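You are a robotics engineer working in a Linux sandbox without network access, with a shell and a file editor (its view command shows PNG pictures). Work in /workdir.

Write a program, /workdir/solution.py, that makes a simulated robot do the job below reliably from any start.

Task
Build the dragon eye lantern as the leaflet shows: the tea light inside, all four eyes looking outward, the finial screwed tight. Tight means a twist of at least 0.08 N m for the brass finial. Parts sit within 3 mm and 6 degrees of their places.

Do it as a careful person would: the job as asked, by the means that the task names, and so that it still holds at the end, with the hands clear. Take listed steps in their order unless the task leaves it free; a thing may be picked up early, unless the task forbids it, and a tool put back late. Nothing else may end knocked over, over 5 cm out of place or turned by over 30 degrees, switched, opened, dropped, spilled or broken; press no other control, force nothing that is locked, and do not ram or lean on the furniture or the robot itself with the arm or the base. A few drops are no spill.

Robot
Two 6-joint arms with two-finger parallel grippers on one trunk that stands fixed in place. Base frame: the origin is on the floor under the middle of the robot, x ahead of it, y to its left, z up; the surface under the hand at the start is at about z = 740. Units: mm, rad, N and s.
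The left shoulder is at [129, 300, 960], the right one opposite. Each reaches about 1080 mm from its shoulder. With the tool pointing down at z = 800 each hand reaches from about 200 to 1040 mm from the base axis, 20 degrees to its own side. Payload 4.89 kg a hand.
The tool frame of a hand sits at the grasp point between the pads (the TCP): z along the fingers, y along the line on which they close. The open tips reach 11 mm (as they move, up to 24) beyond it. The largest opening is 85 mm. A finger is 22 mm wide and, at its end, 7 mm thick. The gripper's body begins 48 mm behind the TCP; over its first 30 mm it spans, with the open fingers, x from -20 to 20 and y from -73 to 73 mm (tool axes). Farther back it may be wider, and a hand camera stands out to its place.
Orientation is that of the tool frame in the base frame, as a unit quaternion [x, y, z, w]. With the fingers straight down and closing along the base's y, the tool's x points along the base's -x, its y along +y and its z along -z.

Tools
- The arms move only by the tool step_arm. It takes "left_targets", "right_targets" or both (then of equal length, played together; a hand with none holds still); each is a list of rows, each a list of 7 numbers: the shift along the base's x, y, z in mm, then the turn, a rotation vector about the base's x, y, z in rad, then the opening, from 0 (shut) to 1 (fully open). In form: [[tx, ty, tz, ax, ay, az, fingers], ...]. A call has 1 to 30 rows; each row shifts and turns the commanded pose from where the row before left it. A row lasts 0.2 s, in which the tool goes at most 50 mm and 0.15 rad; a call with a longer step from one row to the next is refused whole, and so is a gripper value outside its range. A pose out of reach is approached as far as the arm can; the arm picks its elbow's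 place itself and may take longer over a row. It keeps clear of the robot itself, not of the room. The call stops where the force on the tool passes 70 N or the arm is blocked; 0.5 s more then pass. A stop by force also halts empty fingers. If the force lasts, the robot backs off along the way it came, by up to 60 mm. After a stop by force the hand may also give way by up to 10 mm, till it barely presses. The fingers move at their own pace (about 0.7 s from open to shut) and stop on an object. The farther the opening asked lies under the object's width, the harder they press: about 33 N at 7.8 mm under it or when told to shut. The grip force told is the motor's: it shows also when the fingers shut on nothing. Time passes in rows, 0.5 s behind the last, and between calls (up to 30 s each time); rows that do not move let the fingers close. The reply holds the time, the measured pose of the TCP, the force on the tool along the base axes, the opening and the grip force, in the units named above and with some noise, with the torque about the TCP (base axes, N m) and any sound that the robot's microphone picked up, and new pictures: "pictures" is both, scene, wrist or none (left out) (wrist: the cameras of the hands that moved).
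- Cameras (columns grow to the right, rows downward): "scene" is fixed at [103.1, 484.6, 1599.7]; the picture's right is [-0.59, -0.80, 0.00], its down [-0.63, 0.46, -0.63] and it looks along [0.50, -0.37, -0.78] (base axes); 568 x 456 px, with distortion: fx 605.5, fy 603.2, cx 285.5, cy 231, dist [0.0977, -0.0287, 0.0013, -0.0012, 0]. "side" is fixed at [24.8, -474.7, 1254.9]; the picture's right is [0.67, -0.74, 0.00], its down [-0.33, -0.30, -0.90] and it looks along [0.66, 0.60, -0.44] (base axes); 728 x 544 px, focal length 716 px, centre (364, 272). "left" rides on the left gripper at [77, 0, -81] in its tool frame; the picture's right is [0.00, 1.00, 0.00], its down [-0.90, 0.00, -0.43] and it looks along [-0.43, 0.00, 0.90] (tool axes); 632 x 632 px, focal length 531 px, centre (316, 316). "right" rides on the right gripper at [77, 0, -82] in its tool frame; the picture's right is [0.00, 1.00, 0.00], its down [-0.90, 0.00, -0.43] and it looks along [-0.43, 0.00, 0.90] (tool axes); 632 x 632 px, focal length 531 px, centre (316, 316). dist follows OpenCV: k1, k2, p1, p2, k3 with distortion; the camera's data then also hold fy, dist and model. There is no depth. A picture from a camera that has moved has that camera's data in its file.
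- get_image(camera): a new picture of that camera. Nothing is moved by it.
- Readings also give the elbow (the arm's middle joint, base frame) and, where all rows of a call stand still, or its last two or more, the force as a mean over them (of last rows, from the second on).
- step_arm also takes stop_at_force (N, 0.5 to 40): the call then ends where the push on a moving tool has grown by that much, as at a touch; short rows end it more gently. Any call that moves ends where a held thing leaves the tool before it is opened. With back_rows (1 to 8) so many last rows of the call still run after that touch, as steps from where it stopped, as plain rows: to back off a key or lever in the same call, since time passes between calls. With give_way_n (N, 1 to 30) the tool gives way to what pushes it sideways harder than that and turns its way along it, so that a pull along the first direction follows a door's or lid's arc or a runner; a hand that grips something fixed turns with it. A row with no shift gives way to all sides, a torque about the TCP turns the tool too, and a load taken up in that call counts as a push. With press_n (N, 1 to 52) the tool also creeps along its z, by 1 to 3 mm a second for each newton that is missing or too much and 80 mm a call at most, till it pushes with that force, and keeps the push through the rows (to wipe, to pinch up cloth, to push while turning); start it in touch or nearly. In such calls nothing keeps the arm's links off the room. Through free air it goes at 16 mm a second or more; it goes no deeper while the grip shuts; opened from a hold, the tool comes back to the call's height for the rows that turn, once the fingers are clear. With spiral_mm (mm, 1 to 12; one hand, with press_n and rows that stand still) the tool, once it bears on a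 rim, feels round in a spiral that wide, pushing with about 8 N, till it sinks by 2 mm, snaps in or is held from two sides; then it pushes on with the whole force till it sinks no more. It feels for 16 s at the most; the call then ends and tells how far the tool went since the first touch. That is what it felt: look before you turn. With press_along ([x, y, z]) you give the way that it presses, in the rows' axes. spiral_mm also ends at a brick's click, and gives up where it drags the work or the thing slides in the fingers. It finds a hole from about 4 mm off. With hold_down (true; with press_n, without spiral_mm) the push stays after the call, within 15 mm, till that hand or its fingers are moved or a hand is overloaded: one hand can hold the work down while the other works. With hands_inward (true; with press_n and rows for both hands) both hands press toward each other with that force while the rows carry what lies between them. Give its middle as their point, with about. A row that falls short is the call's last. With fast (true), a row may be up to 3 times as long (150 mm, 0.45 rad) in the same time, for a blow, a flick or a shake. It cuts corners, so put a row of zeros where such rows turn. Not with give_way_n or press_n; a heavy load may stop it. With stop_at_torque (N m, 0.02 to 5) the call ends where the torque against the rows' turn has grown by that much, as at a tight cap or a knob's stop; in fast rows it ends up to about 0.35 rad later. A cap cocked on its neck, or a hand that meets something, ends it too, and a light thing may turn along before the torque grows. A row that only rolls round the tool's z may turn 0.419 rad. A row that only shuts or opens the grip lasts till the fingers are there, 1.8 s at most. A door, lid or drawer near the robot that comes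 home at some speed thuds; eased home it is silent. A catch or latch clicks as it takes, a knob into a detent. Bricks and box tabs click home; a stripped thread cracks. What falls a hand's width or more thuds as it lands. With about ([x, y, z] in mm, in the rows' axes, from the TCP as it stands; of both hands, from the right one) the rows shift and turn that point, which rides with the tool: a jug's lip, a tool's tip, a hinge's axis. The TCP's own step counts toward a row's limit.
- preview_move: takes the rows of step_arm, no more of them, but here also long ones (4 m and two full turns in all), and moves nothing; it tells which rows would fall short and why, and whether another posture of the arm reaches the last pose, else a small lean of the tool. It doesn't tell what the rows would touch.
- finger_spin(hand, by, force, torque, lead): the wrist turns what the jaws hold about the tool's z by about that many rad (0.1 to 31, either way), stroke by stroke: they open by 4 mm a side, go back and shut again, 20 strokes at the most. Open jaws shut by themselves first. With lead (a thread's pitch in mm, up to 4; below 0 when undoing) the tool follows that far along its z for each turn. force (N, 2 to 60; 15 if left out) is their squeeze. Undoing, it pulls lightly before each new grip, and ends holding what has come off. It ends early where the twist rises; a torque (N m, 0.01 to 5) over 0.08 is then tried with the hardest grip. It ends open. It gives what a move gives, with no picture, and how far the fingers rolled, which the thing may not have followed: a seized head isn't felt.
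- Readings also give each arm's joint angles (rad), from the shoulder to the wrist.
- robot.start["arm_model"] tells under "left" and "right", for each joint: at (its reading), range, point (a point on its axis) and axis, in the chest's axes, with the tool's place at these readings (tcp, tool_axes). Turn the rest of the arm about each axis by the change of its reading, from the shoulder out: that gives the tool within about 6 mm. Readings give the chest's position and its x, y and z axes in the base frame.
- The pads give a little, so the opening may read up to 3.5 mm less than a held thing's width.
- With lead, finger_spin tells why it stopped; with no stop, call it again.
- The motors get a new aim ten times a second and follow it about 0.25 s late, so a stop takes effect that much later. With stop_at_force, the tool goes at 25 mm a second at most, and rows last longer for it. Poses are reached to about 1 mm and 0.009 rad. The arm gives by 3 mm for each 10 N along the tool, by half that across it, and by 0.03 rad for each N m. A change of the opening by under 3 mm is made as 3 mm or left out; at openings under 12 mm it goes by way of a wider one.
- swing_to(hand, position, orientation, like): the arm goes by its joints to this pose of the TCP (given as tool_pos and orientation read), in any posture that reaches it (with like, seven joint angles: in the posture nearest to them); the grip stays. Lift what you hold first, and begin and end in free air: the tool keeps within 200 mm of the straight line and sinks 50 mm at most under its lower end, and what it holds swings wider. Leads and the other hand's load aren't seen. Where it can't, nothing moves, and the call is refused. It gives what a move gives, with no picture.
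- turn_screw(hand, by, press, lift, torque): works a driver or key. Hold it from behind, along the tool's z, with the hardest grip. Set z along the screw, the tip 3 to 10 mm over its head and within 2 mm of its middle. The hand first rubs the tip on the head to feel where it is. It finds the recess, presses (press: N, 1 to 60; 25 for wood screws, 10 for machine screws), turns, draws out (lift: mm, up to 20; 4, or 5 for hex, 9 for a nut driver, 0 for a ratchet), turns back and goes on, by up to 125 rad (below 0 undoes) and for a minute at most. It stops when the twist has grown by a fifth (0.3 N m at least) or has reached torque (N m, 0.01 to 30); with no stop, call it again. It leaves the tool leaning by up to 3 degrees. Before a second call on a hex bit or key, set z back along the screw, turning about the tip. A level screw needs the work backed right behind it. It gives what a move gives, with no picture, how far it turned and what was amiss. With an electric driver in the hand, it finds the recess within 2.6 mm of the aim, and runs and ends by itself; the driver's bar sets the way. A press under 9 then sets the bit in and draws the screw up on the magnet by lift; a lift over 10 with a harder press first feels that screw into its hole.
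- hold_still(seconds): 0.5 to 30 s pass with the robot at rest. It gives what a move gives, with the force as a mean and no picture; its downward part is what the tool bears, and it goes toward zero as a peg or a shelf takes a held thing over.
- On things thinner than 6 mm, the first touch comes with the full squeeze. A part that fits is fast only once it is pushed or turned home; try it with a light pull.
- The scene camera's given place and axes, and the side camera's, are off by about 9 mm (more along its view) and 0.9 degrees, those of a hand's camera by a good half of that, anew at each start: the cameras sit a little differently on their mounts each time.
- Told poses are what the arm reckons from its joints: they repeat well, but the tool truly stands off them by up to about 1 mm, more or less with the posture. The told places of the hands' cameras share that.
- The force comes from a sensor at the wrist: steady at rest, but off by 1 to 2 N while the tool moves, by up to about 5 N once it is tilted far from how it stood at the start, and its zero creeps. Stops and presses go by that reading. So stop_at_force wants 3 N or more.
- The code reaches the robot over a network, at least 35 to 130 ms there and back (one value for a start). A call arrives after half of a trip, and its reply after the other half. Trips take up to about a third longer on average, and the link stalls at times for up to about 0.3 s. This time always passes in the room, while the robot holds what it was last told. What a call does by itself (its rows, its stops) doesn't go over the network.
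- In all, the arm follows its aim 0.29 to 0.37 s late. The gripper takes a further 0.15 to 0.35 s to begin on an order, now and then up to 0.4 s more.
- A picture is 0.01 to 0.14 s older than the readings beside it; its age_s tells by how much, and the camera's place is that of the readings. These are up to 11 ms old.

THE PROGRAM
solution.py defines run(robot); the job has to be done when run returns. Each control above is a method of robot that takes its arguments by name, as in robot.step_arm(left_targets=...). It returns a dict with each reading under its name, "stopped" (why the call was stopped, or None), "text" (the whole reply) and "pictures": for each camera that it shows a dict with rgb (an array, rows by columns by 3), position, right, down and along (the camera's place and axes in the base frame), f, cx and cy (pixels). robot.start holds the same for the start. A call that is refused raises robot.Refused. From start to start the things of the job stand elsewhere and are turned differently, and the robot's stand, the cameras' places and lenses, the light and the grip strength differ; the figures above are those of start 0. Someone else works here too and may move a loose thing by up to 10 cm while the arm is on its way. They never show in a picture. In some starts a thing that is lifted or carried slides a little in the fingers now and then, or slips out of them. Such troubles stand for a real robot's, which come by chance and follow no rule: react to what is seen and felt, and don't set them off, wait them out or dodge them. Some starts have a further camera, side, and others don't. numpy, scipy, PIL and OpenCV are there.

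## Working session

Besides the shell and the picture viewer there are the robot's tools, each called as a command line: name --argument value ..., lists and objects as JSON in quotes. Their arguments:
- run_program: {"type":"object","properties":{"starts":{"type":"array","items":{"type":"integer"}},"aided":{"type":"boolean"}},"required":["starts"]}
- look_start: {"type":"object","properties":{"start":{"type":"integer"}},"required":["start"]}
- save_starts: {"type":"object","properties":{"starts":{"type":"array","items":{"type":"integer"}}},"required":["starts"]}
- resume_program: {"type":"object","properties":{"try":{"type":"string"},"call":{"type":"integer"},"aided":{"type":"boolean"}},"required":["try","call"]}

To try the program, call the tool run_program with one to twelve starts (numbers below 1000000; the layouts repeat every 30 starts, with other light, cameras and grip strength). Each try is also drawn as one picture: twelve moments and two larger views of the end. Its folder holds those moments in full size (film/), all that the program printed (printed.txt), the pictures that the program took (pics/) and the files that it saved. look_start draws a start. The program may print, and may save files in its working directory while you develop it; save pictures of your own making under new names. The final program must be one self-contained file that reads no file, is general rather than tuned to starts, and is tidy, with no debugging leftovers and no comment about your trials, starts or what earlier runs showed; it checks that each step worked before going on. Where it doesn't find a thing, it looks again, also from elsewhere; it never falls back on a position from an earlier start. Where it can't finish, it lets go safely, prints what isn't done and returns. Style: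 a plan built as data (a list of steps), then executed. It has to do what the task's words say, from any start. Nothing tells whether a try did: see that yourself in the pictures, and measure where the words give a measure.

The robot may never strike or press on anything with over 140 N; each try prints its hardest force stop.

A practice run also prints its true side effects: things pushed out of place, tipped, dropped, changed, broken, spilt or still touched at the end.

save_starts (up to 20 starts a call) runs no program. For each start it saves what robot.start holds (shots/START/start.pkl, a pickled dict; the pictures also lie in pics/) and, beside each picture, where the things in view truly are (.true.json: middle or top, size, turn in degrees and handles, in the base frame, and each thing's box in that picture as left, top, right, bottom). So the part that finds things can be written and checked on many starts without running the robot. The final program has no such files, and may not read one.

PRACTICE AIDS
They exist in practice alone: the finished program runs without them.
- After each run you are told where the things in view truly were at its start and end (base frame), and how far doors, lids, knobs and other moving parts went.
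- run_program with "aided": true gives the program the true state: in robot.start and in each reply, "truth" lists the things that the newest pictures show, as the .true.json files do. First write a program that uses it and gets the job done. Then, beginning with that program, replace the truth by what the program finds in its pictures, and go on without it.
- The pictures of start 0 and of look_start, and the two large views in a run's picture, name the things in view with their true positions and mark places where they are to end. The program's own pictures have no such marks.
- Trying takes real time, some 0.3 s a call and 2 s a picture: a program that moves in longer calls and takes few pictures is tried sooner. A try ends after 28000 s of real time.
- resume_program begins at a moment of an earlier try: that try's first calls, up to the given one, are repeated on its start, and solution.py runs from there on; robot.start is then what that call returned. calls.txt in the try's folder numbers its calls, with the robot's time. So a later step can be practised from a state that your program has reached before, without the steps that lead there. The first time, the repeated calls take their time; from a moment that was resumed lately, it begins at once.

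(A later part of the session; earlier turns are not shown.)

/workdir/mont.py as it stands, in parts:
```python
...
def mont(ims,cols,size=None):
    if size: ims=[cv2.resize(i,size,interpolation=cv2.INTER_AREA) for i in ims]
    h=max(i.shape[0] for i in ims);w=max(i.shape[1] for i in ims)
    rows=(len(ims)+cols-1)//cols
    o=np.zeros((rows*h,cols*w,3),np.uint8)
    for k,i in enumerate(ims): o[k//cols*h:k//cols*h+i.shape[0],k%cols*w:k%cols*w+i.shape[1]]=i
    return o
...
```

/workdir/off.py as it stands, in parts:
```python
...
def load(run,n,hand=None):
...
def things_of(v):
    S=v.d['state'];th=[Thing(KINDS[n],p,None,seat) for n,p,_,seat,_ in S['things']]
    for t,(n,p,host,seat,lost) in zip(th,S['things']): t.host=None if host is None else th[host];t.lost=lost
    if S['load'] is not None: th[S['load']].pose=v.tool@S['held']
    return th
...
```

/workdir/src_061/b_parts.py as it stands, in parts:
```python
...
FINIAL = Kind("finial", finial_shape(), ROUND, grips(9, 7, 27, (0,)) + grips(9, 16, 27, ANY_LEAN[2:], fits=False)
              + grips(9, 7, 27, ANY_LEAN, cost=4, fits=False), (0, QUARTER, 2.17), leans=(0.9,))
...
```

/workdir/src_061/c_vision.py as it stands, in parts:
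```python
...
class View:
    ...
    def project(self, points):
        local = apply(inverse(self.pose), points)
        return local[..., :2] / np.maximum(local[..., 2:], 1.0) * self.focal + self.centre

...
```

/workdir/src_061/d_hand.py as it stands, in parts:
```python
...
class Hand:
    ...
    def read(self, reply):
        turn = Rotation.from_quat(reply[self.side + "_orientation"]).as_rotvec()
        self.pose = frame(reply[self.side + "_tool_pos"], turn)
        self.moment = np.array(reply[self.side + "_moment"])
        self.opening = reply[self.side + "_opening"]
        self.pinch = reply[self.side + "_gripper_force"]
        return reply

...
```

run_program --starts '[146,147,148,149,150,151,153,154]' --aided true

```text
start 146: the program ran to its end; ended at 1033 s after 526 calls; force stops 0; side effects: none; picture: runs/064_start146/film.png
truly, at the start (base frame, mm): lantern base middle [608.0, 153.0, 754.0], turned 112.0 degrees; electric tea light middle [434.0, -34.0, 761.0], turned -112.0 degrees; grooved post middle [556.0, -96.0, 802.0], turned -53.0 degrees; eye pane middle [536.0, 314.0, 793.0], turned -75.0 degrees; grooved post middle [594.0, -67.0, 802.0], turned -53.0 degrees; eye pane middle [584.0, 326.0, 793.0], turned -75.0 degrees; grooved post middle [633.0, -38.0, 802.0], turned -53.0 degrees; eye pane middle [632.0, 339.0, 793.0], turned -75.0 degrees; grooved post middle [671.0, -9.0, 802.0], turned -53.0 degrees; eye pane middle [681.0, 351.0, 793.0], turned -75.0 degrees; lantern roof middle [446.0, -236.0, 772.0], turned 77.0 degrees; brass finial middle [523.0, 453.0, 755.0], turned -40.0 degrees; post holder middle [614.0, -52.0, 753.0], turned -53.0 degrees; pane holder middle [614.0, 334.0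, 753.0], turned -75.0 degrees; leaflet middle [876.0, 210.0, 873.0], turned -92.0 degrees; spacer pillar middle [530.0, -365.0, 776.0], turned -90.0 degrees
truly, at the end (base frame, mm): lantern base middle [608.0, 153.0, 754.0], turned 112.0 degrees; eye pane middle [625.0, 111.0, 809.0], turned 22.0 degrees; grooved post middle [553.0, 177.0, 802.0], turned -69.0 degrees; eye pane middle [566.0, 137.0, 809.0], turned -69.0 degrees; grooved post middle [662.0, 130.0, 802.0], turned -68.0 degrees; grooved post middle [584.0, 99.0, 802.0], turned 21.0 degrees; lantern roof middle [608.0, 153.0, 877.0], turned 111.0 degrees; brass finial middle [608.0, 153.0, 914.0], turned 7.0 degrees; leaflet middle [876.0, 210.0, 873.0], turned -92.0 degrees; pane holder middle [614.0, 334.0, 753.0], turned -75.0 degrees; thick washer middle [478.0, -494.0, 759.0], turned -90.0 degrees; post holder middle [614.0, -52.0, 753.0], turned -53.0 degrees; thick washer middle [478.0, -448.0, 759.0], turned -90.0 degrees; nylon bush middle [478.0, -402.0, 761.0], turned -90.0 degrees; centring pin middle [530.0, -485.0, 768.0], turned -90.0 degrees; spacer pillar middle [530.0, -425.0, 776.0], turned -90.0 degrees
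(test drop of the tea light)
Trouble: the tea light slipped out of the fingers.
(test drop of the post)
Trouble: the post slipped out of the fingers.
(test drop of the pane)
Trouble: the pane slipped out of the fingers.
(test drop of the finial)
Trouble: the finial slipped out of the fingers.
The lantern is built; the finial took a twist of 0.18 N m.

start 147: the program ran to its end; ended at 1035 s after 480 calls; force stops 0; side effects: none; picture: runs/064_start147/film.png
truly, at the start (base frame, mm): lantern base middle [453.0, 152.0, 754.0], turned -48.0 degrees; electric tea light middle [429.0, -102.0, 761.0], turned -72.0 degrees; grooved post middle [399.0, 20.0, 802.0], turned -91.0 degrees; eye pane middle [433.0, 350.0, 793.0], turned -92.0 degrees; grooved post middle [447.0, 19.0, 802.0], turned -91.0 degrees; eye pane middle [483.0, 349.0, 793.0], turned -92.0 degrees; grooved post middle [495.0, 19.0, 802.0], turned -91.0 degrees; eye pane middle [533.0, 347.0, 793.0], turned -92.0 degrees; grooved post middle [543.0, 18.0, 802.0], turned -91.0 degrees; eye pane middle [583.0, 346.0, 793.0], turned -92.0 degrees; lantern roof middle [729.0, -134.0, 772.0], turned -84.0 degrees; brass finial middle [595.0, 163.0, 755.0], turned 43.0 degrees; pane holder middle [514.0, 348.0, 753.0], turned -92.0 degrees; post holder middle [471.0, 19.0, 753.0], turned -91.0 degrees; leaflet middle [828.0, 228.0, 873.0], turned -80.0 degrees
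truly, at the end (base frame, mm): lantern base middle [453.0, 152.0, 754.0], turned -48.0 degrees; grooved post middle [394.0, 156.0, 802.0], turned -139.0 degrees; grooved post middle [450.0, 93.0, 802.0], turned -138.0 degrees; eye pane middle [419.0, 122.0, 809.0], turned -49.0 degrees; grooved post middle [512.0, 149.0, 802.0], turned -138.0 degrees; eye pane middle [483.0, 118.0, 810.0], turned 42.0 degrees; lantern roof middle [454.0, 151.0, 877.0], turned -138.0 degrees; brass finial middle [454.0, 151.0, 914.0], turned 59.0 degrees; post holder middle [471.0, 19.0, 753.0], turned -91.0 degrees; thick washer middle [428.0, -494.0, 759.0], turned -90.0 degrees; centring pin middle [480.0, -485.0, 768.0], turned -90.0 degrees; thick washer middle [428.0, -448.0, 759.0], turned -90.0 degrees; spacer pillar middle [480.0, -425.0, 776.0], turned -90.0 degrees; nylon bush middle [428.0, -402.0, 761.0], turned -90.0 degrees; pane holder middle [513.0, 348.0, 753.0], turned -92.0 degrees; spacer pillar middle [480.0, -365.0, 776.0], turned -90.0 degrees
Trouble: the tea light was moved.
(test drop of the tea light)
Trouble: the tea light slipped out of the fingers.
(test drop of the post)
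Trouble: the post slipped out of the fingers.
(test drop of the pane)
Trouble: the pane slipped out of the fingers.
(test drop of the roof)
Trouble: the roof slipped out of the fingers.
The lantern is built; the finial took a twist of 0.21 N m.

start 148: the program ran to its end; ended at 1217 s after 565 calls; force stops 0; side effects: lantern finial on the floor; picture: runs/064_start148/film.png
truly, at the start (base frame, mm): lantern base middle [377.0, 143.0, 754.0], turned -15.0 degrees; electric tea light middle [634.0, 43.0, 761.0], turned -66.0 degrees; grooved post middle [459.0, -32.0, 802.0], turned -90.0 degrees; eye pane middle [348.0, 318.0, 793.0], turned -101.0 degrees; grooved post middle [507.0, -32.0, 802.0], turned -90.0 degrees; eye pane middle [397.0, 309.0, 793.0], turned -101.0 degrees; grooved post middle [555.0, -32.0, 802.0], turned -90.0 degrees; eye pane middle [446.0, 299.0, 793.0], turned -101.0 degrees; grooved post middle [603.0, -32.0, 802.0], turned -90.0 degrees; eye pane middle [495.0, 290.0, 793.0], turned -101.0 degrees; lantern roof middle [509.0, -200.0, 772.0], turned 174.0 degrees; brass finial middle [610.0, 122.0, 755.0], turned 158.0 degrees; pane holder middle [427.0, 303.0, 753.0], turned -101.0 degrees; post holder middle [531.0, -32.0, 753.0], turned -90.0 degrees; leaflet middle [843.0, 147.0, 873.0], turned -92.0 degrees
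truly, at the end (base frame, mm): lantern base middle [377.0, 143.0, 754.0], turned -15.0 degrees; grooved post middle [429.0, 173.0, 802.0], turned -105.0 degrees; eye pane middle [366.0, 99.0, 809.0], turned -15.0 degrees; grooved post middle [407.0, 92.0, 802.0], turned -105.0 degrees; eye pane middle [422.0, 132.0, 809.0], turned 75.0 degrees; grooved post middle [326.0, 114.0, 802.0], turned -105.0 degrees; lantern roof middle [377.0, 142.0, 877.0], turned 165.0 degrees; thick washer middle [428.0, -494.0, 759.0], turned -90.0 degrees; centring pin middle [480.0, -485.0, 768.0], turned -90.0 degrees; thick washer middle [428.0, -448.0, 759.0], turned -90.0 degrees; spacer pillar middle [480.0, -425.0, 776.0], turned -90.0 degrees; nylon bush middle [428.0, -402.0, 761.0], turned -90.0 degrees; spacer pillar middle [480.0, -365.0, 776.0], turned -90.0 degrees; nylon bush middle [428.0, -356.0, 761.0], turned -90.0 degrees; pane holder middle [428.0, 303.0, 753.0], turned -101.0 degrees; post holder middle [531.0, -32.0, 753.0], turned -90.0 degrees
(test drop of the post)
Trouble: the post slipped out of the fingers.
(test drop of the pane)
Trouble: the pane slipped out of the fingers.
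(test drop of the roof)
Trouble: the roof slipped out of the fingers.
(test drop of the finial)
Trouble: the finial slipped out of the fingers.
Trouble: the finial is not where it should be.
Trouble: the finial is nowhere to be seen.
Trouble: the finial is nowhere to be seen.
Trouble: the finial is nowhere to be seen.
Trouble: the finial is nowhere to be seen.
Trouble: the finial is nowhere to be seen.
Trouble: the finial is nowhere to be seen.
Trouble: the finial is nowhere to be seen.
Not done: finial

start 149: the program ran to its end; ended at 984 s after 449 calls; force stops 0; side effects: none; picture: runs/064_start149/film.png
truly, at the start (base frame, mm): lantern base middle [590.0, 260.0, 754.0], turned 79.0 degrees; electric tea light middle [567.0, 148.0, 761.0], turned -159.0 degrees; grooved post middle [498.0, 77.0, 802.0], turned -95.0 degrees; eye pane middle [509.0, 442.0, 793.0], turned -98.0 degrees; grooved post middle [546.0, 74.0, 802.0], turned -95.0 degrees; eye pane middle [558.0, 435.0, 793.0], turned -98.0 degrees; grooved post middle [593.0, 70.0, 802.0], turned -95.0 degrees; eye pane middle [608.0, 428.0, 793.0], turned -98.0 degrees; grooved post middle [641.0, 66.0, 802.0], turned -95.0 degrees; eye pane middle [657.0, 421.0, 793.0], turned -98.0 degrees; lantern roof middle [693.0, -54.0, 772.0], turned -97.0 degrees; brass finial middle [437.0, 367.0, 755.0], turned -144.0 degrees; post holder middle [569.0, 72.0, 753.0], turned -95.0 degrees; pane holder middle [588.0, 431.0, 753.0], turned -98.0 degrees; spacer pillar middle [580.0, -265.0, 776.0], turned -90.0 degrees; puppet eyeball middle [657.0, -280.0, 767.0], turned -90.0 degrees
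truly, at the end (base frame, mm): lantern base middle [590.0, 260.0, 754.0], turned 78.0 degrees; grooved post middle [622.0, 210.0, 802.0], turned -102.0 degrees; grooved post middle [540.0, 228.0, 802.0], turned -102.0 degrees; eye pane middle [581.0, 215.0, 809.0], turned -12.0 degrees; grooved post middle [640.0, 292.0, 802.0], turned -102.0 degrees; eye pane middle [545.0, 269.0, 809.0], turned -102.0 degrees; grooved post middle [558.0, 309.0, 802.0], turned -102.0 degrees; eye pane middle [635.0, 250.0, 809.0], turned 78.0 degrees; lantern roof middle [590.0, 259.0, 877.0], turned -102.0 degrees; brass finial middle [590.0, 259.0, 914.0], turned -146.0 degrees; pane holder middle [587.0, 431.0, 753.0], turned -98.0 degrees; post holder middle [569.0, 72.0, 753.0], turned -95.0 degrees; leaflet middle [879.0, 302.0, 873.0], turned -105.0 degrees; bridge bar middle [475.0, -570.0, 744.0], turned -88.0 degrees; thick washer middle [528.0, -394.0, 759.0], turned -90.0 degrees; thick washer middle [528.0, -348.0, 759.0], turned -90.0 degrees
(test drop of the post)
Trouble: the post slipped out of the fingers.
(test drop of the pane)
Trouble: the pane slipped out of the fingers.
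(test drop of the finial)
Trouble: the finial slipped out of the fingers.
The lantern is built; the finial took a twist of 0.18 N m.

start 150: the program ran to its end; ended at 1195 s after 617 calls; force stops 0; side effects: none; picture: runs/064_start150/film.png
truly, at the start (base frame, mm): lantern base middle [653.0, 230.0, 754.0], turned -180.0 degrees; electric tea light middle [467.0, -157.0, 761.0], turned -5.0 degrees; grooved post middle [457.0, 61.0, 802.0], turned -85.0 degrees; eye pane middle [529.0, 386.0, 793.0], turned -87.0 degrees; grooved post middle [505.0, 65.0, 802.0], turned -85.0 degrees; eye pane middle [579.0, 388.0, 793.0], turned -87.0 degrees; grooved post middle [553.0, 69.0, 802.0], turned -85.0 degrees; eye pane middle [629.0, 390.0, 793.0], turned -87.0 degrees; grooved post middle [600.0, 74.0, 802.0], turned -85.0 degrees; eye pane middle [679.0, 392.0, 793.0], turned -87.0 degrees; lantern roof middle [607.0, -147.0, 772.0], turned 51.0 degrees; brass finial middle [511.0, 210.0, 755.0], turned 28.0 degrees; post holder middle [529.0, 67.0, 753.0], turned -85.0 degrees; pane holder middle [610.0, 389.0, 753.0], turned -87.0 degrees; leaflet middle [858.0, 178.0, 873.0], turned -86.0 degrees; spacer pillar middle [580.0, -315.0, 776.0], turned -90.0 degrees
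truly, at the end (base frame, mm): lantern base middle [653.0, 229.0, 754.0], turned -180.0 degrees; grooved post middle [611.0, 271.0, 802.0], turned -90.0 degrees; eye pane middle [608.0, 229.0, 809.0], turned -90.0 degrees; lantern roof middle [654.0, 229.0, 877.0], turned 90.0 degrees; brass finial middle [654.0, 229.0, 914.0], turned 15.0 degrees; leaflet middle [858.0, 178.0, 873.0], turned -86.0 degrees; pane holder middle [610.0, 389.0, 753.0], turned -87.0 degrees; post holder middle [529.0, 67.0, 753.0], turned -85.0 degrees; thick washer middle [528.0, -444.0, 759.0], turned -90.0 degrees; thick washer middle [528.0, -398.0, 759.0], turned -90.0 degrees; centring pin middle [580.0, -435.0, 768.0], turned -90.0 degrees; bridge bar middle [475.0, -620.0, 744.0], turned -88.0 degrees; nylon bush middle [528.0, -352.0, 761.0], turned -90.0 degrees; spacer pillar middle [580.0, -375.0, 776.0], turned -90.0 degrees; nylon bush middle [528.0, -306.0, 761.0], turned -90.0 degrees; spacer pillar middle [580.0, -315.0, 776.0], turned -90.0 degrees
(test drop of the tea light)
Trouble: the tea light slipped out of the fingers.
(test drop of the post)
Trouble: the post slipped out of the fingers.
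(test drop of the pane)
Trouble: the pane slipped out of the fingers.
(test drop of the roof)
Trouble: the roof slipped out of the fingers.
(test drop of the finial)
Trouble: the finial slipped out of the fingers.
The lantern is built; the finial took a twist of 0.20 N m.

start 151: the program ran to its end; ended at 1342 s after 621 calls; force stops 0; side effects: none; picture: runs/064_start151/film.png
truly, at the start (base frame, mm): lantern base middle [580.0, 144.0, 754.0], turned -27.0 degrees; electric tea light middle [509.0, -61.0, 761.0], turned 27.0 degrees; grooved post middle [586.0, -13.0, 802.0], turned -85.0 degrees; eye pane middle [513.0, 324.0, 793.0], turned -87.0 degrees; grooved post middle [633.0, -9.0, 802.0], turned -85.0 degrees; eye pane middle [563.0, 326.0, 793.0], turned -87.0 degrees; grooved post middle [681.0, -4.0, 802.0], turned -85.0 degrees; eye pane middle [613.0, 329.0, 793.0], turned -87.0 degrees; grooved post middle [729.0, 0.0, 802.0], turned -85.0 degrees; eye pane middle [663.0, 332.0, 793.0], turned -87.0 degrees; lantern roof middle [603.0, -172.0, 772.0], turned -95.0 degrees; brass finial middle [719.0, 139.0, 755.0], turned -41.0 degrees; pane holder middle [594.0, 328.0, 753.0], turned -87.0 degrees; post holder middle [657.0, -6.0, 753.0], turned -85.0 degrees; nylon bush middle [578.0, -356.0, 761.0], turned -90.0 degrees; spacer pillar middle [630.0, -365.0, 776.0], turned -90.0 degrees
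truly, at the end (base frame, mm): lantern base middle [580.0, 144.0, 754.0], turned -27.0 degrees; grooved post middle [598.0, 88.0, 802.0], turned -117.0 degrees; eye pane middle [559.0, 104.0, 809.0], turned -27.0 degrees; grooved post middle [523.0, 126.0, 802.0], turned -117.0 degrees; grooved post middle [636.0, 163.0, 802.0], turned -117.0 degrees; eye pane middle [621.0, 123.0, 809.0], turned 63.0 degrees; lantern roof middle [580.0, 144.0, 876.0], turned -117.0 degrees; brass finial middle [580.0, 144.0, 914.0], turned 63.0 degrees; post holder middle [657.0, -6.0, 753.0], turned -85.0 degrees; pane holder middle [593.0, 328.0, 753.0], turned -87.0 degrees; thick washer middle [578.0, -494.0, 759.0], turned -90.0 degrees; thick washer middle [578.0, -448.0, 759.0], turned -90.0 degrees; nylon bush middle [578.0, -402.0, 761.0], turned -90.0 degrees; nylon bush middle [578.0, -356.0, 761.0], turned -90.0 degrees; centring pin middle [630.0, -485.0, 768.0], turned -90.0 degrees; spacer pillar middle [630.0, -425.0, 776.0], turned -90.0 degrees
(test drop of the tea light)
Trouble: the tea light slipped out of the fingers.
(test drop of the post)
Trouble: the post slipped out of the fingers.
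(test drop of the pane)
Trouble: the pane slipped out of the fingers.
(test drop of the roof)
Trouble: the roof slipped out of the fingers.
(test drop of the finial)
Trouble: the finial slipped out of the fingers.
Trouble: the finial slipped out of the fingers.
The lantern is built; the finial took a twist of 0.20 N m.

start 153: the program ran to its end; ended at 1223 s after 504 calls; force stops 0; side effects: none; picture: runs/064_start153/film.png
truly, at the start (base frame, mm): lantern base middle [595.0, 206.0, 754.0], turned 68.0 degrees; electric tea light middle [774.0, 55.0, 761.0], turned 93.0 degrees; grooved post middle [548.0, 9.0, 802.0], turned -86.0 degrees; eye pane middle [541.0, 363.0, 793.0], turned -93.0 degrees; grooved post middle [596.0, 13.0, 802.0], turned -86.0 degrees; eye pane middle [591.0, 360.0, 793.0], turned -93.0 degrees; grooved post middle [644.0, 16.0, 802.0], turned -86.0 degrees; eye pane middle [641.0, 357.0, 793.0], turned -93.0 degrees; grooved post middle [692.0, 19.0, 802.0], turned -86.0 degrees; eye pane middle [691.0, 354.0, 793.0], turned -93.0 degrees; lantern roof middle [608.0, -148.0, 772.0], turned -155.0 degrees; brass finial middle [684.0, 475.0, 755.0], turned 95.0 degrees; post holder middle [620.0, 14.0, 753.0], turned -86.0 degrees; pane holder middle [621.0, 358.0, 753.0], turned -93.0 degrees; nylon bush middle [528.0, -306.0, 761.0], turned -90.0 degrees; peg board middle [600.0, -375.0, 755.0], turned -90.0 degrees
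truly, at the end (base frame, mm): lantern base middle [595.0, 206.0, 754.0], turned 68.0 degrees; grooved post middle [618.0, 151.0, 802.0], turned -112.0 degrees; grooved post middle [540.0, 183.0, 802.0], turned -112.0 degrees; eye pane middle [578.0, 164.0, 809.0], turned -22.0 degrees; grooved post middle [650.0, 229.0, 802.0], turned -112.0 degrees; eye pane middle [637.0, 189.0, 809.0], turned 68.0 degrees; lantern roof middle [595.0, 207.0, 877.0], turned -112.0 degrees; brass finial middle [489.0, 509.0, 756.0], turned 104.0 degrees; pane holder middle [622.0, 358.0, 753.0], turned -93.0 degrees; thick washer middle [528.0, -444.0, 759.0], turned -90.0 degrees; thick washer middle [528.0, -398.0, 759.0], turned -90.0 degrees; centring pin middle [580.0, -435.0, 768.0], turned -90.0 degrees; bridge bar middle [475.0, -620.0, 744.0], turned -88.0 degrees; nylon bush middle [528.0, -352.0, 761.0], turned -90.0 degrees; spacer pillar middle [580.0, -375.0, 776.0], turned -90.0 degrees; nylon bush middle [528.0, -306.0, 761.0], turned -90.0 degrees
(test drop of the post)
Trouble: the post slipped out of the fingers.
(test drop of the pane)
Trouble: the pane slipped out of the fingers.
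(test drop of the finial)
Trouble: the finial slipped out of the fingers.
Trouble: the finial slipped out of the fingers.
Trouble: the finial slipped out of the fingers.
Trouble: the finial slipped out of the fingers.
Trouble: the finial slipped out of the fingers.
Trouble: the finial is not where it should be.
Trouble: the finial is nowhere to be seen.
Trouble: the finial is nowhere to be seen.
Not done: finial

start 154: the program ran to its end; ended at 957 s after 456 calls; force stops 0; side effects: none; picture: runs/064_start154/film.png
truly, at the start (base frame, mm): lantern base middle [545.0, 150.0, 754.0], turned 172.0 degrees; electric tea light middle [525.0, -131.0, 761.0], turned 26.0 degrees; grooved post middle [465.0, 3.0, 802.0], turned -82.0 degrees; eye pane middle [442.0, 315.0, 793.0], turned -87.0 degrees; grooved post middle [513.0, 10.0, 802.0], turned -82.0 degrees; eye pane middle [492.0, 318.0, 793.0], turned -87.0 degrees; grooved post middle [560.0, 17.0, 802.0], turned -82.0 degrees; eye pane middle [542.0, 321.0, 793.0], turned -87.0 degrees; grooved post middle [608.0, 24.0, 802.0], turned -82.0 degrees; eye pane middle [591.0, 324.0, 793.0], turned -87.0 degrees; lantern roof middle [660.0, -142.0, 772.0], turned -36.0 degrees; brass finial middle [480.0, 469.0, 755.0], turned -161.0 degrees; post holder middle [536.0, 13.0, 753.0], turned -82.0 degrees; pane holder middle [522.0, 320.0, 753.0], turned -87.0 degrees; spacer pillar middle [530.0, -315.0, 776.0], turned -90.0 degrees; nylon bush middle [478.0, -306.0, 761.0], turned -90.0 degrees
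truly, at the end (base frame, mm): lantern base middle [545.0, 150.0, 754.0], turned 172.0 degrees; grooved post middle [593.0, 186.0, 802.0], turned -98.0 degrees; grooved post middle [509.0, 198.0, 802.0], turned -98.0 degrees; eye pane middle [539.0, 105.0, 810.0], turned -8.0 degrees; grooved post middle [498.0, 114.0, 802.0], turned -98.0 degrees; eye pane middle [590.0, 144.0, 809.0], turned 82.0 degrees; grooved post middle [581.0, 103.0, 802.0], turned -98.0 degrees; eye pane middle [500.0, 157.0, 809.0], turned -98.0 degrees; lantern roof middle [545.0, 150.0, 877.0], turned -8.0 degrees; brass finial middle [545.0, 150.0, 914.0], turned 144.0 degrees; post holder middle [536.0, 14.0, 753.0], turned -82.0 degrees; pane holder middle [522.0, 320.0, 753.0], turned -87.0 degrees; thick washer middle [478.0, -444.0, 759.0], turned -90.0 degrees; thick washer middle [478.0, -398.0, 759.0], turned -90.0 degrees; centring pin middle [530.0, -435.0, 768.0], turned -90.0 degrees; leaflet middle [853.0, 181.0, 873.0], turned -92.0 degrees
(test drop of the tea light)
Trouble: the tea light slipped out of the fingers.
(test drop of the post)
Trouble: the post slipped out of the fingers.
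(test drop of the pane)
Trouble: the pane slipped out of the fingers.
(test drop of the roof)
Trouble: the roof slipped out of the fingers.
The lantern is built; the finial took a twist of 0.19 N m.
```

```bash
cd /workdir; cp solution_046.py solution.py; cp -r src src_064; for s in 148 153; do echo "=== $s"; grep -A130 "DROP finial" runs/064_start$s/log.txt | grep -E "^PICK|TROUBLE|spot|DROP|grip |MOVE|SET|fit fin|load|feel" | sed 's/M=.*w=/w=/' | cut -c1-175 | head -$([ $s = 148 ] && echo 14 || echo 60); done
```

```text
=== 148
DROP finial at 0.73 [610.54 120.11 833.68] rot [ -0.23   0.2  -13.44]
  grip 31 call 386 t=663.0 p=[610.7 120.3 858.8] F=[-0.1  0.   1.2] w=30.7 gf=0.1 stop=None ['heard: thud']
  grip 18.0 call 388 t=665.9 p=[610.7 120.3 858.7] F=[-0.2  0.   1.3] w=17.5 gf=0.1 stop=None []
TROUBLE the finial slipped out of the fingers n105 e0.97 t0.96 c0.70
  grip 35 call 390 t=668.8 p=[610.7 120.1 892.9] F=[0.2 0.  0.5] w=34.8 gf=0.0 stop=None []
    fit finial n121 e0.75 t0.77 c0.92 [-0.03 -0.    0.1 ] [-0.  0. -0.]
    spot finial True n121 e0.75 t0.77 c0.92 [610.63 119.76 739.96] rot [  0.     0.   -22.35]
PICK finial [610.63 119.76 739.96] rot [  0.     0.   -22.35] grip [ 0.    0.   26.07] rot [0. 0. 0.]
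    fit finial n79 e0.92 t0.92 c0.98 [-0.29 -0.08  0.03] [ 0.   -0.    0.03]
    fit finial n125 e0.99 t0.99 c0.93 [-0.05 -0.14  0.05] [ 0.   -0.    0.07]
  grip 18.0 call 406 t=717.8 p=[610.4 119.4 766.6] F=[-0.1  0.4  2. ] w=26.4 gf=24.6 stop=None []
    load n103 e0.92 t0.91 c0.68 [ 0.22 -0.09  0.51] [ 0.03 -0.02 -0.  ] held [-0.09 -0.   26.05] rot [-0.03 -0.01  0.  ]
    load n102 e0.69 t0.65 c0.72 [-0.04  0.26 -4.5 ] [0.06 0.1  0.  ] held [ 0.09  0.21 30.55] rot [-0.03  0.11  0.  ]
    load n102 e0.72 t0.69 c0.74 [-0.01  0.06  0.01] [ 0.07  0.07 -0.  ] held [ 0.13  0.25 30.54] rot [-0.05  0.21  0.  ]
=== 153
DROP finial at 0.96 [683.89 475.33 862.65] rot [ 0.22  0.1  22.37]
  grip 31 call 318 t=656.9 p=[684.2 475.3 888.1] F=[0.  0.4 0.6] w=31.3 gf=0.0 stop=None ['heard: thud']
  grip 18.0 call 320 t=659.8 p=[684.1 475.3 888. ] F=[0.  0.3 0.4] w=18.0 gf=0.0 stop=None []
TROUBLE the finial slipped out of the fingers n114 e0.77 t0.75 c0.59
  grip 35 call 322 t=662.5 p=[684.2 475.3 893. ] F=[-0.3  1.1 -0.5] w=35.3 gf=0.0 stop=None []
    fit finial n244 e0.70 t0.70 c0.86 [-0.   -0.02  0.15] [-0.11  0.09  0.19]
    spot finial True n244 e0.70 t0.70 c0.86 [681.94 478.59 757.75] rot [  25.8  -143.48  -73.  ]
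PICK finial [681.94 478.59 757.75] rot [  25.8  -143.48  -73.  ] grip [21.27  0.    9.  ] rot [ 0. 90.  0.]
    fit finial n120 e0.87 t0.86 c0.93 [-0.47  0.26  1.25] [0.23 0.9  0.99]
    fit finial n144 e0.73 t0.72 c0.98 [ 0.24  0.15 -0.64] [-0.46 -0.35 -0.1 ]
  grip 18.0 call 340 t=721.8 p=[654.1 489.  775.1] F=[ 1.   1.  -0.4] w=18.0 gf=0.0 stop=None []
TROUBLE the finial slipped out of the fingers n144 e0.73 t0.72 c0.98
  grip 35 call 341 t=723.4 p=[654.1 489.  775.1] F=[ 1.2  1.2 -0.3] w=35.3 gf=0.0 stop=None []
    fit finial n251 e0.76 t0.76 c0.91 [-0.03 -0.01  0.05] [0.1  0.08 0.02]
    spot finial True n251 e0.76 t0.76 c0.91 [683.27 479.34 757.62] rot [  64.77 -136.97  -80.83]
PICK finial [683.27 479.34 757.62] rot [  64.77 -136.97  -80.83] grip [17.67  0.    9.  ] rot [ 0. 90.  0.]
    fit finial n118 e0.84 t0.83 c0.91 [-0.09  0.6   1.  ] [0.27 0.24 0.07]
    fit finial n147 e0.77 t0.75 c0.99 [-0.09  0.17 -0.58] [-0.26 -0.21 -0.07]
  feel 3N to 772.2 call 359 t=779.9 p=[660.5 489.  772. ] F=[ 1.2  1.3 -0.4] w=35.3 gf=0.1 stop=row 3 : touch []
  grip 18.0 call 360 t=781.9 p=[660.3 489.2 772.7] F=[0.  2.1 1.2] w=18.3 gf=1.0 stop=row 2 : the held thing left the tool []
TROUBLE the finial slipped out of the fingers n147 e0.77 t0.75 c0.99
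  grip 35 call 361 t=783.7 p=[660.2 489.1 772.7] F=[-0.1  1.5 -0.7] w=34.7 gf=0.1 stop=None []
    fit finial n247 e0.72 t0.73 c0.88 [ 0.   -0.   -0.11] [-0.09 -0.24 -0.23]
    spot finial True n247 e0.72 t0.73 c0.88 [690.84 476.29 757.4 ] rot [ -29.36 -129.39  -51.27]
PICK finial [690.84 476.29 757.4 ] rot [ -29.36 -129.39  -51.27] grip [21.27  0.    9.  ] rot [ 0. 90.  0.]
    fit finial n118 e0.81 t0.79 c0.94 [-0.32  0.43  1.19] [0.29 0.52 0.44]
    fit finial n142 e0.76 t0.74 c0.95 [-0.02  0.33 -0.41] [ 0.1   0.01 -0.12]
  feel 3N to 773.7 call 377 t=841.6 p=[666.  487.4 773.6] F=[ 0.6  1.5 -0.3] w=43.7 gf=0.1 stop=None []
  grip 18.0 call 378 t=843.6 p=[665.2 487.5 775.6] F=[ 1.   1.7 -1.4] w=17.7 gf=0.2 stop=row 2 : the held thing left the tool []
TROUBLE the finial slipped out of the fingers n142 e0.76 t0.74 c0.95
  grip 35 call 379 t=845.2 p=[665.4 487.8 776.4] F=[ 0.7  1.7 -1.3] w=35.6 gf=0.1 stop=None []
    fit finial n248 e0.73 t0.74 c0.86 [ 0.06 -0.03 -0.13] [ 0.   -0.07 -0.1 ]
    spot finial True n248 e0.73 t0.74 c0.86 [695.43 475.97 757.25] rot [ -30.39 -129.24  -53.55]
PICK finial [695.43 475.97 757.25] rot [ -30.39 -129.24  -53.55] grip [21.27  0.    9.  ] rot [ 0. 90.  0.]
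    fit finial n118 e0.85 t0.84 c0.91 [-0.08  0.35  1.06] [0.02 0.27 0.35]
    fit finial n143 e0.74 t0.72 c0.94 [ 0.05  0.11 -0.15] [-0.01 -0.19 -0.22]
  feel 3N to 774.0 call 395 t=903.8 p=[670.6 486.8 774. ] F=[0.2 2.3 0.9] w=43.7 gf=0.0 stop=None []
  grip 18.0 call 396 t=905.9 p=[671.  487.1 773.8] F=[0.4 1.7 0.9] w=18.0 gf=0.3 stop=row 2 : the held thing left the tool []
TROUBLE the finial slipped out of the fingers n143 e0.74 t0.72 c0.94
  grip 35 call 397 t=907.4 p=[671.  487.2 773.9] F=[ 1.   1.4 -0.2] w=35.3 gf=0.0 stop=None []
    fit finial n162 e0.64 t0.61 c0.84 [-0.11 -0.06  0.12] [-0.46  0.24  0.27]
    spot finial True n162 e0.64 t0.61 c0.84 [687.45 487.36 746.61] rot [ 57.78   1.99 -18.  ]
PICK finial [687.45 487.36 746.61] rot [ 57.78   1.99 -18.  ] grip [-5.41  0.   26.49] rot [  0.   -17.19   0.  ]
    fit finial n86 e0.67 t0.62 c0.91 [-0.07 -0.09  0.27] [-0.65  0.1   0.04]
    fit finial n136 e0.64 t0.64 c0.88 [-0.29 -0.03  0.46] [-0.27  0.46  0.77]
  MOVE off [ 0.2  -0.2  -2.05] [-0.19 -0.15 -0.1 ] call 426 t=964.2 p=[684.7 467.5 798.7] F=[-0.2  0.6  2.5] w=43.1 gf=0.0 stop=None []
```

```bash
cd /workdir; export OMP_NUM_THREADS=1; grep -A130 "DROP finial" runs/064_start148/log.txt | grep -A32 "^PUT" | sed 's/M=.*w=/w=/' | cut -c1-190; grep -A20 "^PICK finial \[687.45" runs/064_start153/log.txt | sed 's/M=.*w=/w=/' | cut -c1-190; grep -n "def finial_shape" -A10 src/b_parts.py; grep -A14 "DROP finial" runs/064_start153/log.txt | grep look | cut -c1-30;  grep -A4 "^PICK finial \[681.94" runs/064_start153/log.txt | grep look | cut -c1-30
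```

```text
PUT
   preview True [377.49 141.99 920.67] rot [ -0.03  -0.02 104.64]
  look 83 call 412 t=724.4 at [376.36 141.45 952.6 ] rot [ -0.13  -0.14 -30.11]
    load n102 e0.69 t0.65 c0.72 [-0.04  0.26 -4.5 ] [0.06 0.1  0.  ] held [ 0.09  0.21 30.55] rot [-0.03  0.11  0.  ]
    fit base n164 e0.72 t0.77 c1.00 [-0.56  0.1  -0.02] [0.   0.   0.03]
    fit roof n429 e0.73 t0.74 c0.99 [-0.06 -0.3   0.05] [-0.09  0.   -0.16]
  look 84 call 415 t=729.0 at [376.06 141.6  948.22] rot [ -0.13  -0.15 -30.57]
    load n102 e0.72 t0.69 c0.74 [-0.01  0.06  0.01] [ 0.07  0.07 -0.  ] held [ 0.13  0.25 30.54] rot [-0.05  0.21  0.  ]
    fit base n162 e0.78 t0.83 c1.00 [ 0.26 -0.09 -0.  ] [0.   0.   0.02]
    fit roof n429 e0.71 t0.71 c0.99 [-0.02 -0.25  0.11] [-0.15  0.   -0.15]
    home [0.26 0.49 0.07] [0.24 0.5  0.07] [-0.02 -0.04 -0.29]
  feel 3N to 925.2 call 420 t=738.4 p=[376.9 142.1 935.1] F=[-0.3  0.   1.7] w=25.9 gf=24.1 stop=row 11 : touch []
  grip 35 call 421 t=740.0 p=[376.9 142.1 935.2] F=[-0.3  0.   1.4] w=35.3 gf=0.0 stop=None ['heard: thud']
== call 423 t=742.9 cpu=126
  look 85 call 426 t=748.0 at [377.99 141.8  949.79] rot [-0.07 -0.03 34.76]
    fit base n59 e1.00 t1.00 c1.00 [0.63 0.13 0.01] [0.   0.   0.04]
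    fit roof n468 e0.86 t0.85 c0.99 [-0.55 -0.56  0.26] [-0.05 -0.08 -0.09]
    fit finial n126 e0.21 t0.19 c0.10 BAD [-0.16 -0.1  -0.05] [-0.01 -0.13  0.  ]
TROUBLE the finial is not where it should be n126 e0.21 t0.19 c0.10 BAD
FIND finial
   preview True [303.82 141.49 994.25] rot [0. 0. 0.]
  look 86 call 430 t=752.4 at [304.92 141.37 994.52] rot [-0.09 -0.03  0.36]
   preview True [ 390.35  172.42 1029.85] rot [-15.11  22.09  67.59]
  look 87 call 433 t=755.9 at [ 390.95  173.08 1030.74] rot [-15.11  21.91  67.51]
  look 88 call 435 t=761.0 at [ 387.87  111.68 1030.57] rot [ 15.06  22.1  -67.59]
    seated finial False None
    candidates finial ['0.00 [319. 105. 740.] 0', '0.00 [358.  93. 740.] 0', '0.00 [332. 103. 740.] 0', '0.00 [338. 192. 740.] 0']
    candidates finial ['0.00 [319. 116. 740.] 0', '0.00 [319. 131. 753.] 90', '0.00 [315. 131. 753.] 90', '0.00 [312. 123. 753.] 90']
    candidates finial ['0.00 [313. 119. 768.] 0', '0.00 [313. 138. 781.] 90', '0.00 [309. 131. 781.] 90', '0.00 [305. 133. 781.] 90']
    candidates finial ['0.00 [319. 115. 813.] 0', '0.00 [319. 131. 826.] 90', '0.00 [315. 124. 823.] 90', '0.00 [312. 129. 823.] 90']
    candidates finial ['0.00 [234.  -2. 852.] 0', '0.00 [234.  11. 865.] 90', '0.00 [230.  13. 868.] 90', '0.00 [226.  12. 868.] 90']
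    spot finial False n204 e0.37 t0.34 c0.09 BAD [377.81 142.22 897.6 ] rot [  0.     0.   -15.27]
  look 89 call 437 t=781.0 at [ 449.16  399.96 1080.77] rot [0.26 0.09 0.06]
PICK finial [687.45 487.36 746.61] rot [ 57.78   1.99 -18.  ] grip [-5.41  0.   26.49] rot [  0.   -17.19   0.  ]
  look 94 call 422 t=955.5 at [684.95 466.15 892.35] rot [ 35.78  27.81 -90.59]
    fit finial n86 e0.67 t0.62 c0.91 [-0.07 -0.09  0.27] [-0.65  0.1   0.04]
  look 95 call 425 t=962.6 at [684.94 467.38 798.69] rot [ 35.    27.55 -90.81]
    fit finial n136 e0.64 t0.64 c0.88 [-0.29 -0.03  0.46] [-0.27  0.46  0.77]
  MOVE off [ 0.2  -0.2  -2.05] [-0.19 -0.15 -0.1 ] call 426 t=964.2 p=[684.7 467.5 798.7] F=[-0.2  0.6  2.5] w=43.1 gf=0.0 stop=None []
  feel 3N to 764.8 call 429 t=969.5 p=[685.1 468.7 765.4] F=[-0.2  0.5  3.2] w=43.1 gf=0.4 stop=row 3 : touch []
  grip 18.0 call 430 t=972.0 p=[684.8 468.7 766. ] F=[-0.4  0.7  4.5] w=26.0 gf=43.3 stop=None []
  look 96 call 433 t=975.5 at [685.27 468.51 894.85] rot [ 34.18  27.41 -90.51]
    load n128 e0.63 t0.60 c0.76 [ 0.09  0.16 -0.42] [0.   0.04 0.04] held [ 2.47  0.05 26.71] rot [ 0.06 17.19 -0.  ]
SET DOWN
   preview True [484.47 509.92 766.25] rot [  0.06 -17.19  -0.  ]
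   preview True [484.68 508.49 766.25] rot [  2.31 -17.08  14.89]
  feel 4N to 760.2 call 439 t=990.9 p=[484.9 508.  778.5] F=[0.4 1.2 1.4] w=26.0 gf=43.5 stop=row 5 : touch []
  grip 35 call 440 t=992.3 p=[484.9 508.  778.5] F=[0.5 1.2 1.1] w=35.3 gf=0.0 stop=None []
== call 442 t=995.6 cpu=280
PICK finial [490. 510. 740.] rot [-0. -0. 30.] grip [ 0.    0.   26.07] rot [0. 0. 0.]
  look 97 call 444 t=998.1 at [489.6  509.94 892.12] rot [ 0.19 -0.28 29.94]
    fit finial n79 e0.34 t0.35 c0.84 BAD [3.93 2.4  0.04] [ 0. -0. -0.]
TROUBLE the finial is not where it should be n78 e0.37 t0.37 c0.89 BAD
FIND finial
79:def finial_shape():
80-    solids = painted(GOLD, np.r_[circle(13.4, 4.8), circle(13.4, 12.5), circle(2.85, 24)],
81-                     np.r_[circle(8.7, 0), circle(8.7, 4.8)], np.r_[circle(2.85, 24, 8), circle(0.9, 30.8, 8)])
82-    cones = [(8.7, 0, 8.7, 4.8), (13.5, 4.8, 13.5, 13), (13.3, 13, 2.85, 24), (2.85, 24, 0.9, 30.8)]
83-    return Shape(solids, [rim(3.2, 0, 12), rim(8.7, 0), rim(13.5, 4.8), rim(13.6, 13)], cones)
84-
85-
86-def holder_shape(half_width, half_length, blocks):
87-    """A board with blocks on it, each given by its middle and its half sides."""
88-    tops = [square(a, BOARD + SLOT_DEPTH, b) + [x, y, 0] for x, y, a, b in blocks]
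89-    tops.append(square(half_width, 10.5, half_length))
  look 71 call 325 t=665.8 at 
  look 72 call 327 t=669.4 at 
  look 73 call 329 t=674.5 at 
  look 74 call 333 t=708.2 at 
  look 75 call 336 t=714.5 at 
```

```bash
cd /workdir; export OMP_NUM_THREADS=1; python - <<'E'
exec(open('off.py').read())
ims=[]
for r,ns in ('runs/064_start148',(82,83,84,85)),('runs/064_start153',(75,95,96,98)):
  for n in ns:
    v=load(r,n);P=[t for t in things_of(v) if t.kind is FINIAL][0];c=v.project(P.middle).astype(int);x=int(np.clip(c[0]-90,0,452));y=int(np.clip(c[1]-90,0,452))
    im=cv2.resize((255*(v.image[y:y+180,x:x+180,::-1]/255)**.7).astype(np.uint8),None,fx=2.2,fy=2.2,interpolation=cv2.INTER_CUBIC);cv2.putText(im,str(n),(5,15),0,.5,(0,0,255),1);ims.append(im)
cv2.imwrite('v/a.png',mont(ims,4))
E
grep -n "^STUD\|^NECK\|STUD =\|STUD," src/b_parts.py; grep -h "feel 3N" runs/061_*/log.txt | awk '{print $4,$10}' | tr '\n' ' '
```

```text
17:NECK = 53.6
18:STUD = 65.0
74:              + painted(GOLD, np.r_[circle(3, NECK, 8), circle(3, STUD, 8)]))
919.4 929. 921.1 930.1] 921.2 930. 920.9 929.8] 920.9 929.4] 921.1 929.8] 920.5 929.8] 920.5 929.9] 920.4 929.7] 920.2 929.5] 921.5 930.4] 921.1 929.9] 
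```

View /workdir/v/a.png

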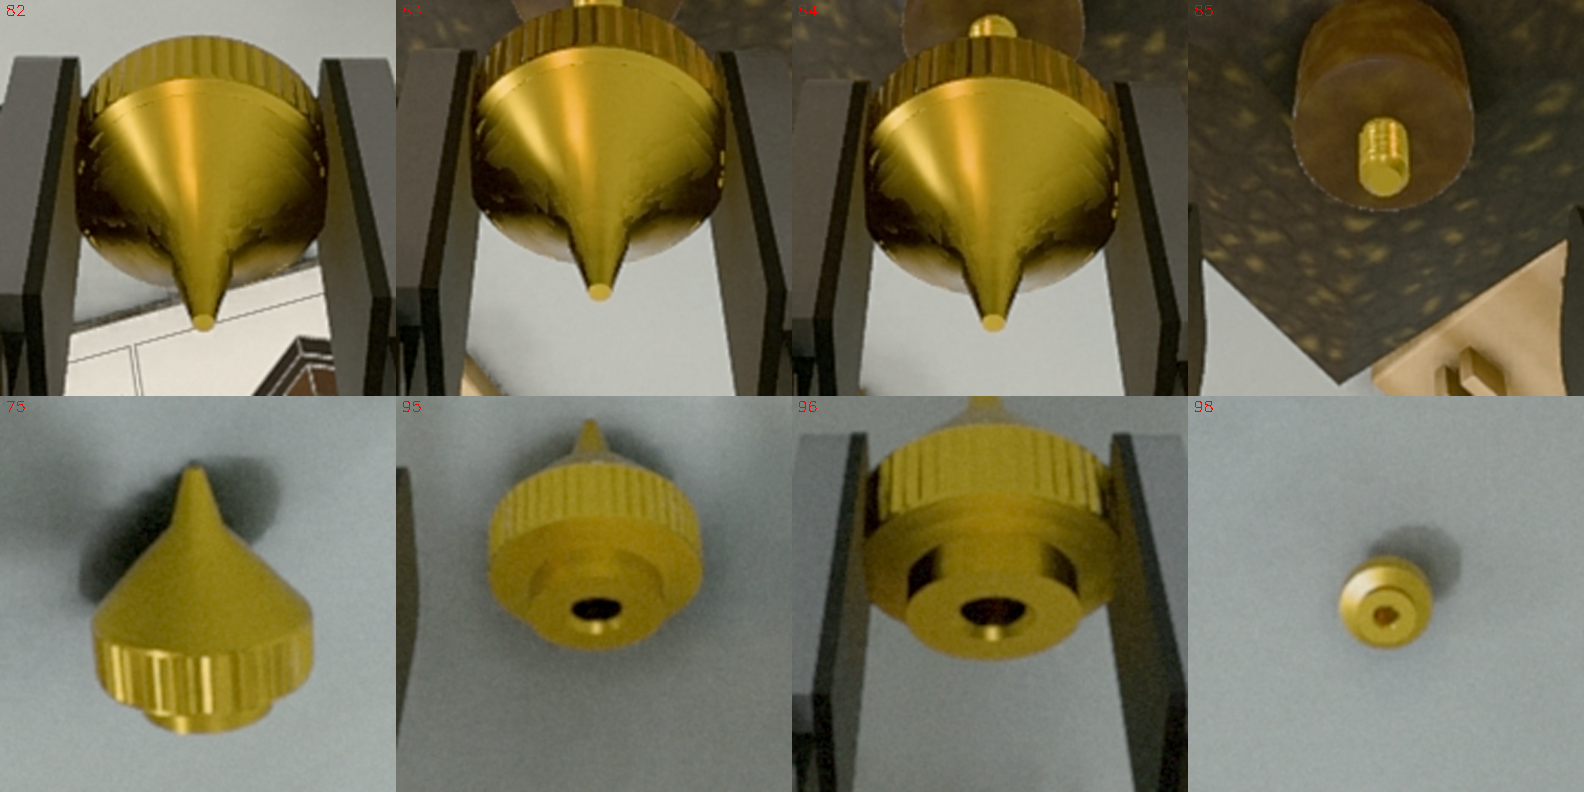

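```bash
cd /workdir && md5sum solution.py solution_046.py && wc -l src/*.py && diff -rq src src_064; ls
```

```text
9e86e178f368311b599cbe6f7e0c2c88  solution.py
9e86e178f368311b599cbe6f7e0c2c88  solution_046.py
  226 src/a_geometry.py
  230 src/b_parts.py
  319 src/c_vision.py
  162 src/d_hand.py
  221 src/e_bench.py
  521 src/f_job.py
 1679 total
att.py
build.sh
colours.pkl
dev_hooks.py
devfit.py
devlib.py
e1.py
ed.py
explore1.py
explore2.py
explore3.py
explore4.py
explore5.py
explore6.py
f_done
f_new.txt
f_old.txt
l0.txt
l1.txt
lg.sh
m_base.py
m_hand.py
m_post.py
m_rest.py
m_roof.py
mont.py
o0.txt
o1.txt
off.py
paderr.pkl
padres0.pkl
padres1.pkl
padruns.pkl
pics
rep.sh
runs
s1.txt
s2.txt
shots
sim.py
solution.py
solution_046.py
src
src_024
src_027
src_031
src_033
src_035
src_038
src_045
src_046
src_054
src_056
src_060
src_061
src_064
st_112.pkl
st_113.pkl
st_116.pkl
st_117.pkl
st_143.pkl
start0
summ.py
summ2.py
t.py
t2.py
t_116.py
t_a.py
t_b.py
t_bear.py
t_cal.py
t_cal2.py
t_fin.py
t_find.py
t_host.py
t_leaf.py
t_leaf2.py
t_leaf3.py
t_leaf4.py
t_load.py
t_pad.py
t_pad2.py
t_pad3.py
t_pad4.py
t_pad5.py
t_pad6.py
t_plan.py
t_reach.py
t_search.py
tmp.py
tomont.py
v
x_drop.py
x_drop2.py
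x_light.py
x_move.py
x_reach.py
x_res.py
x_screw.py
x_spin.py
x_undo.py
zoom.py
```

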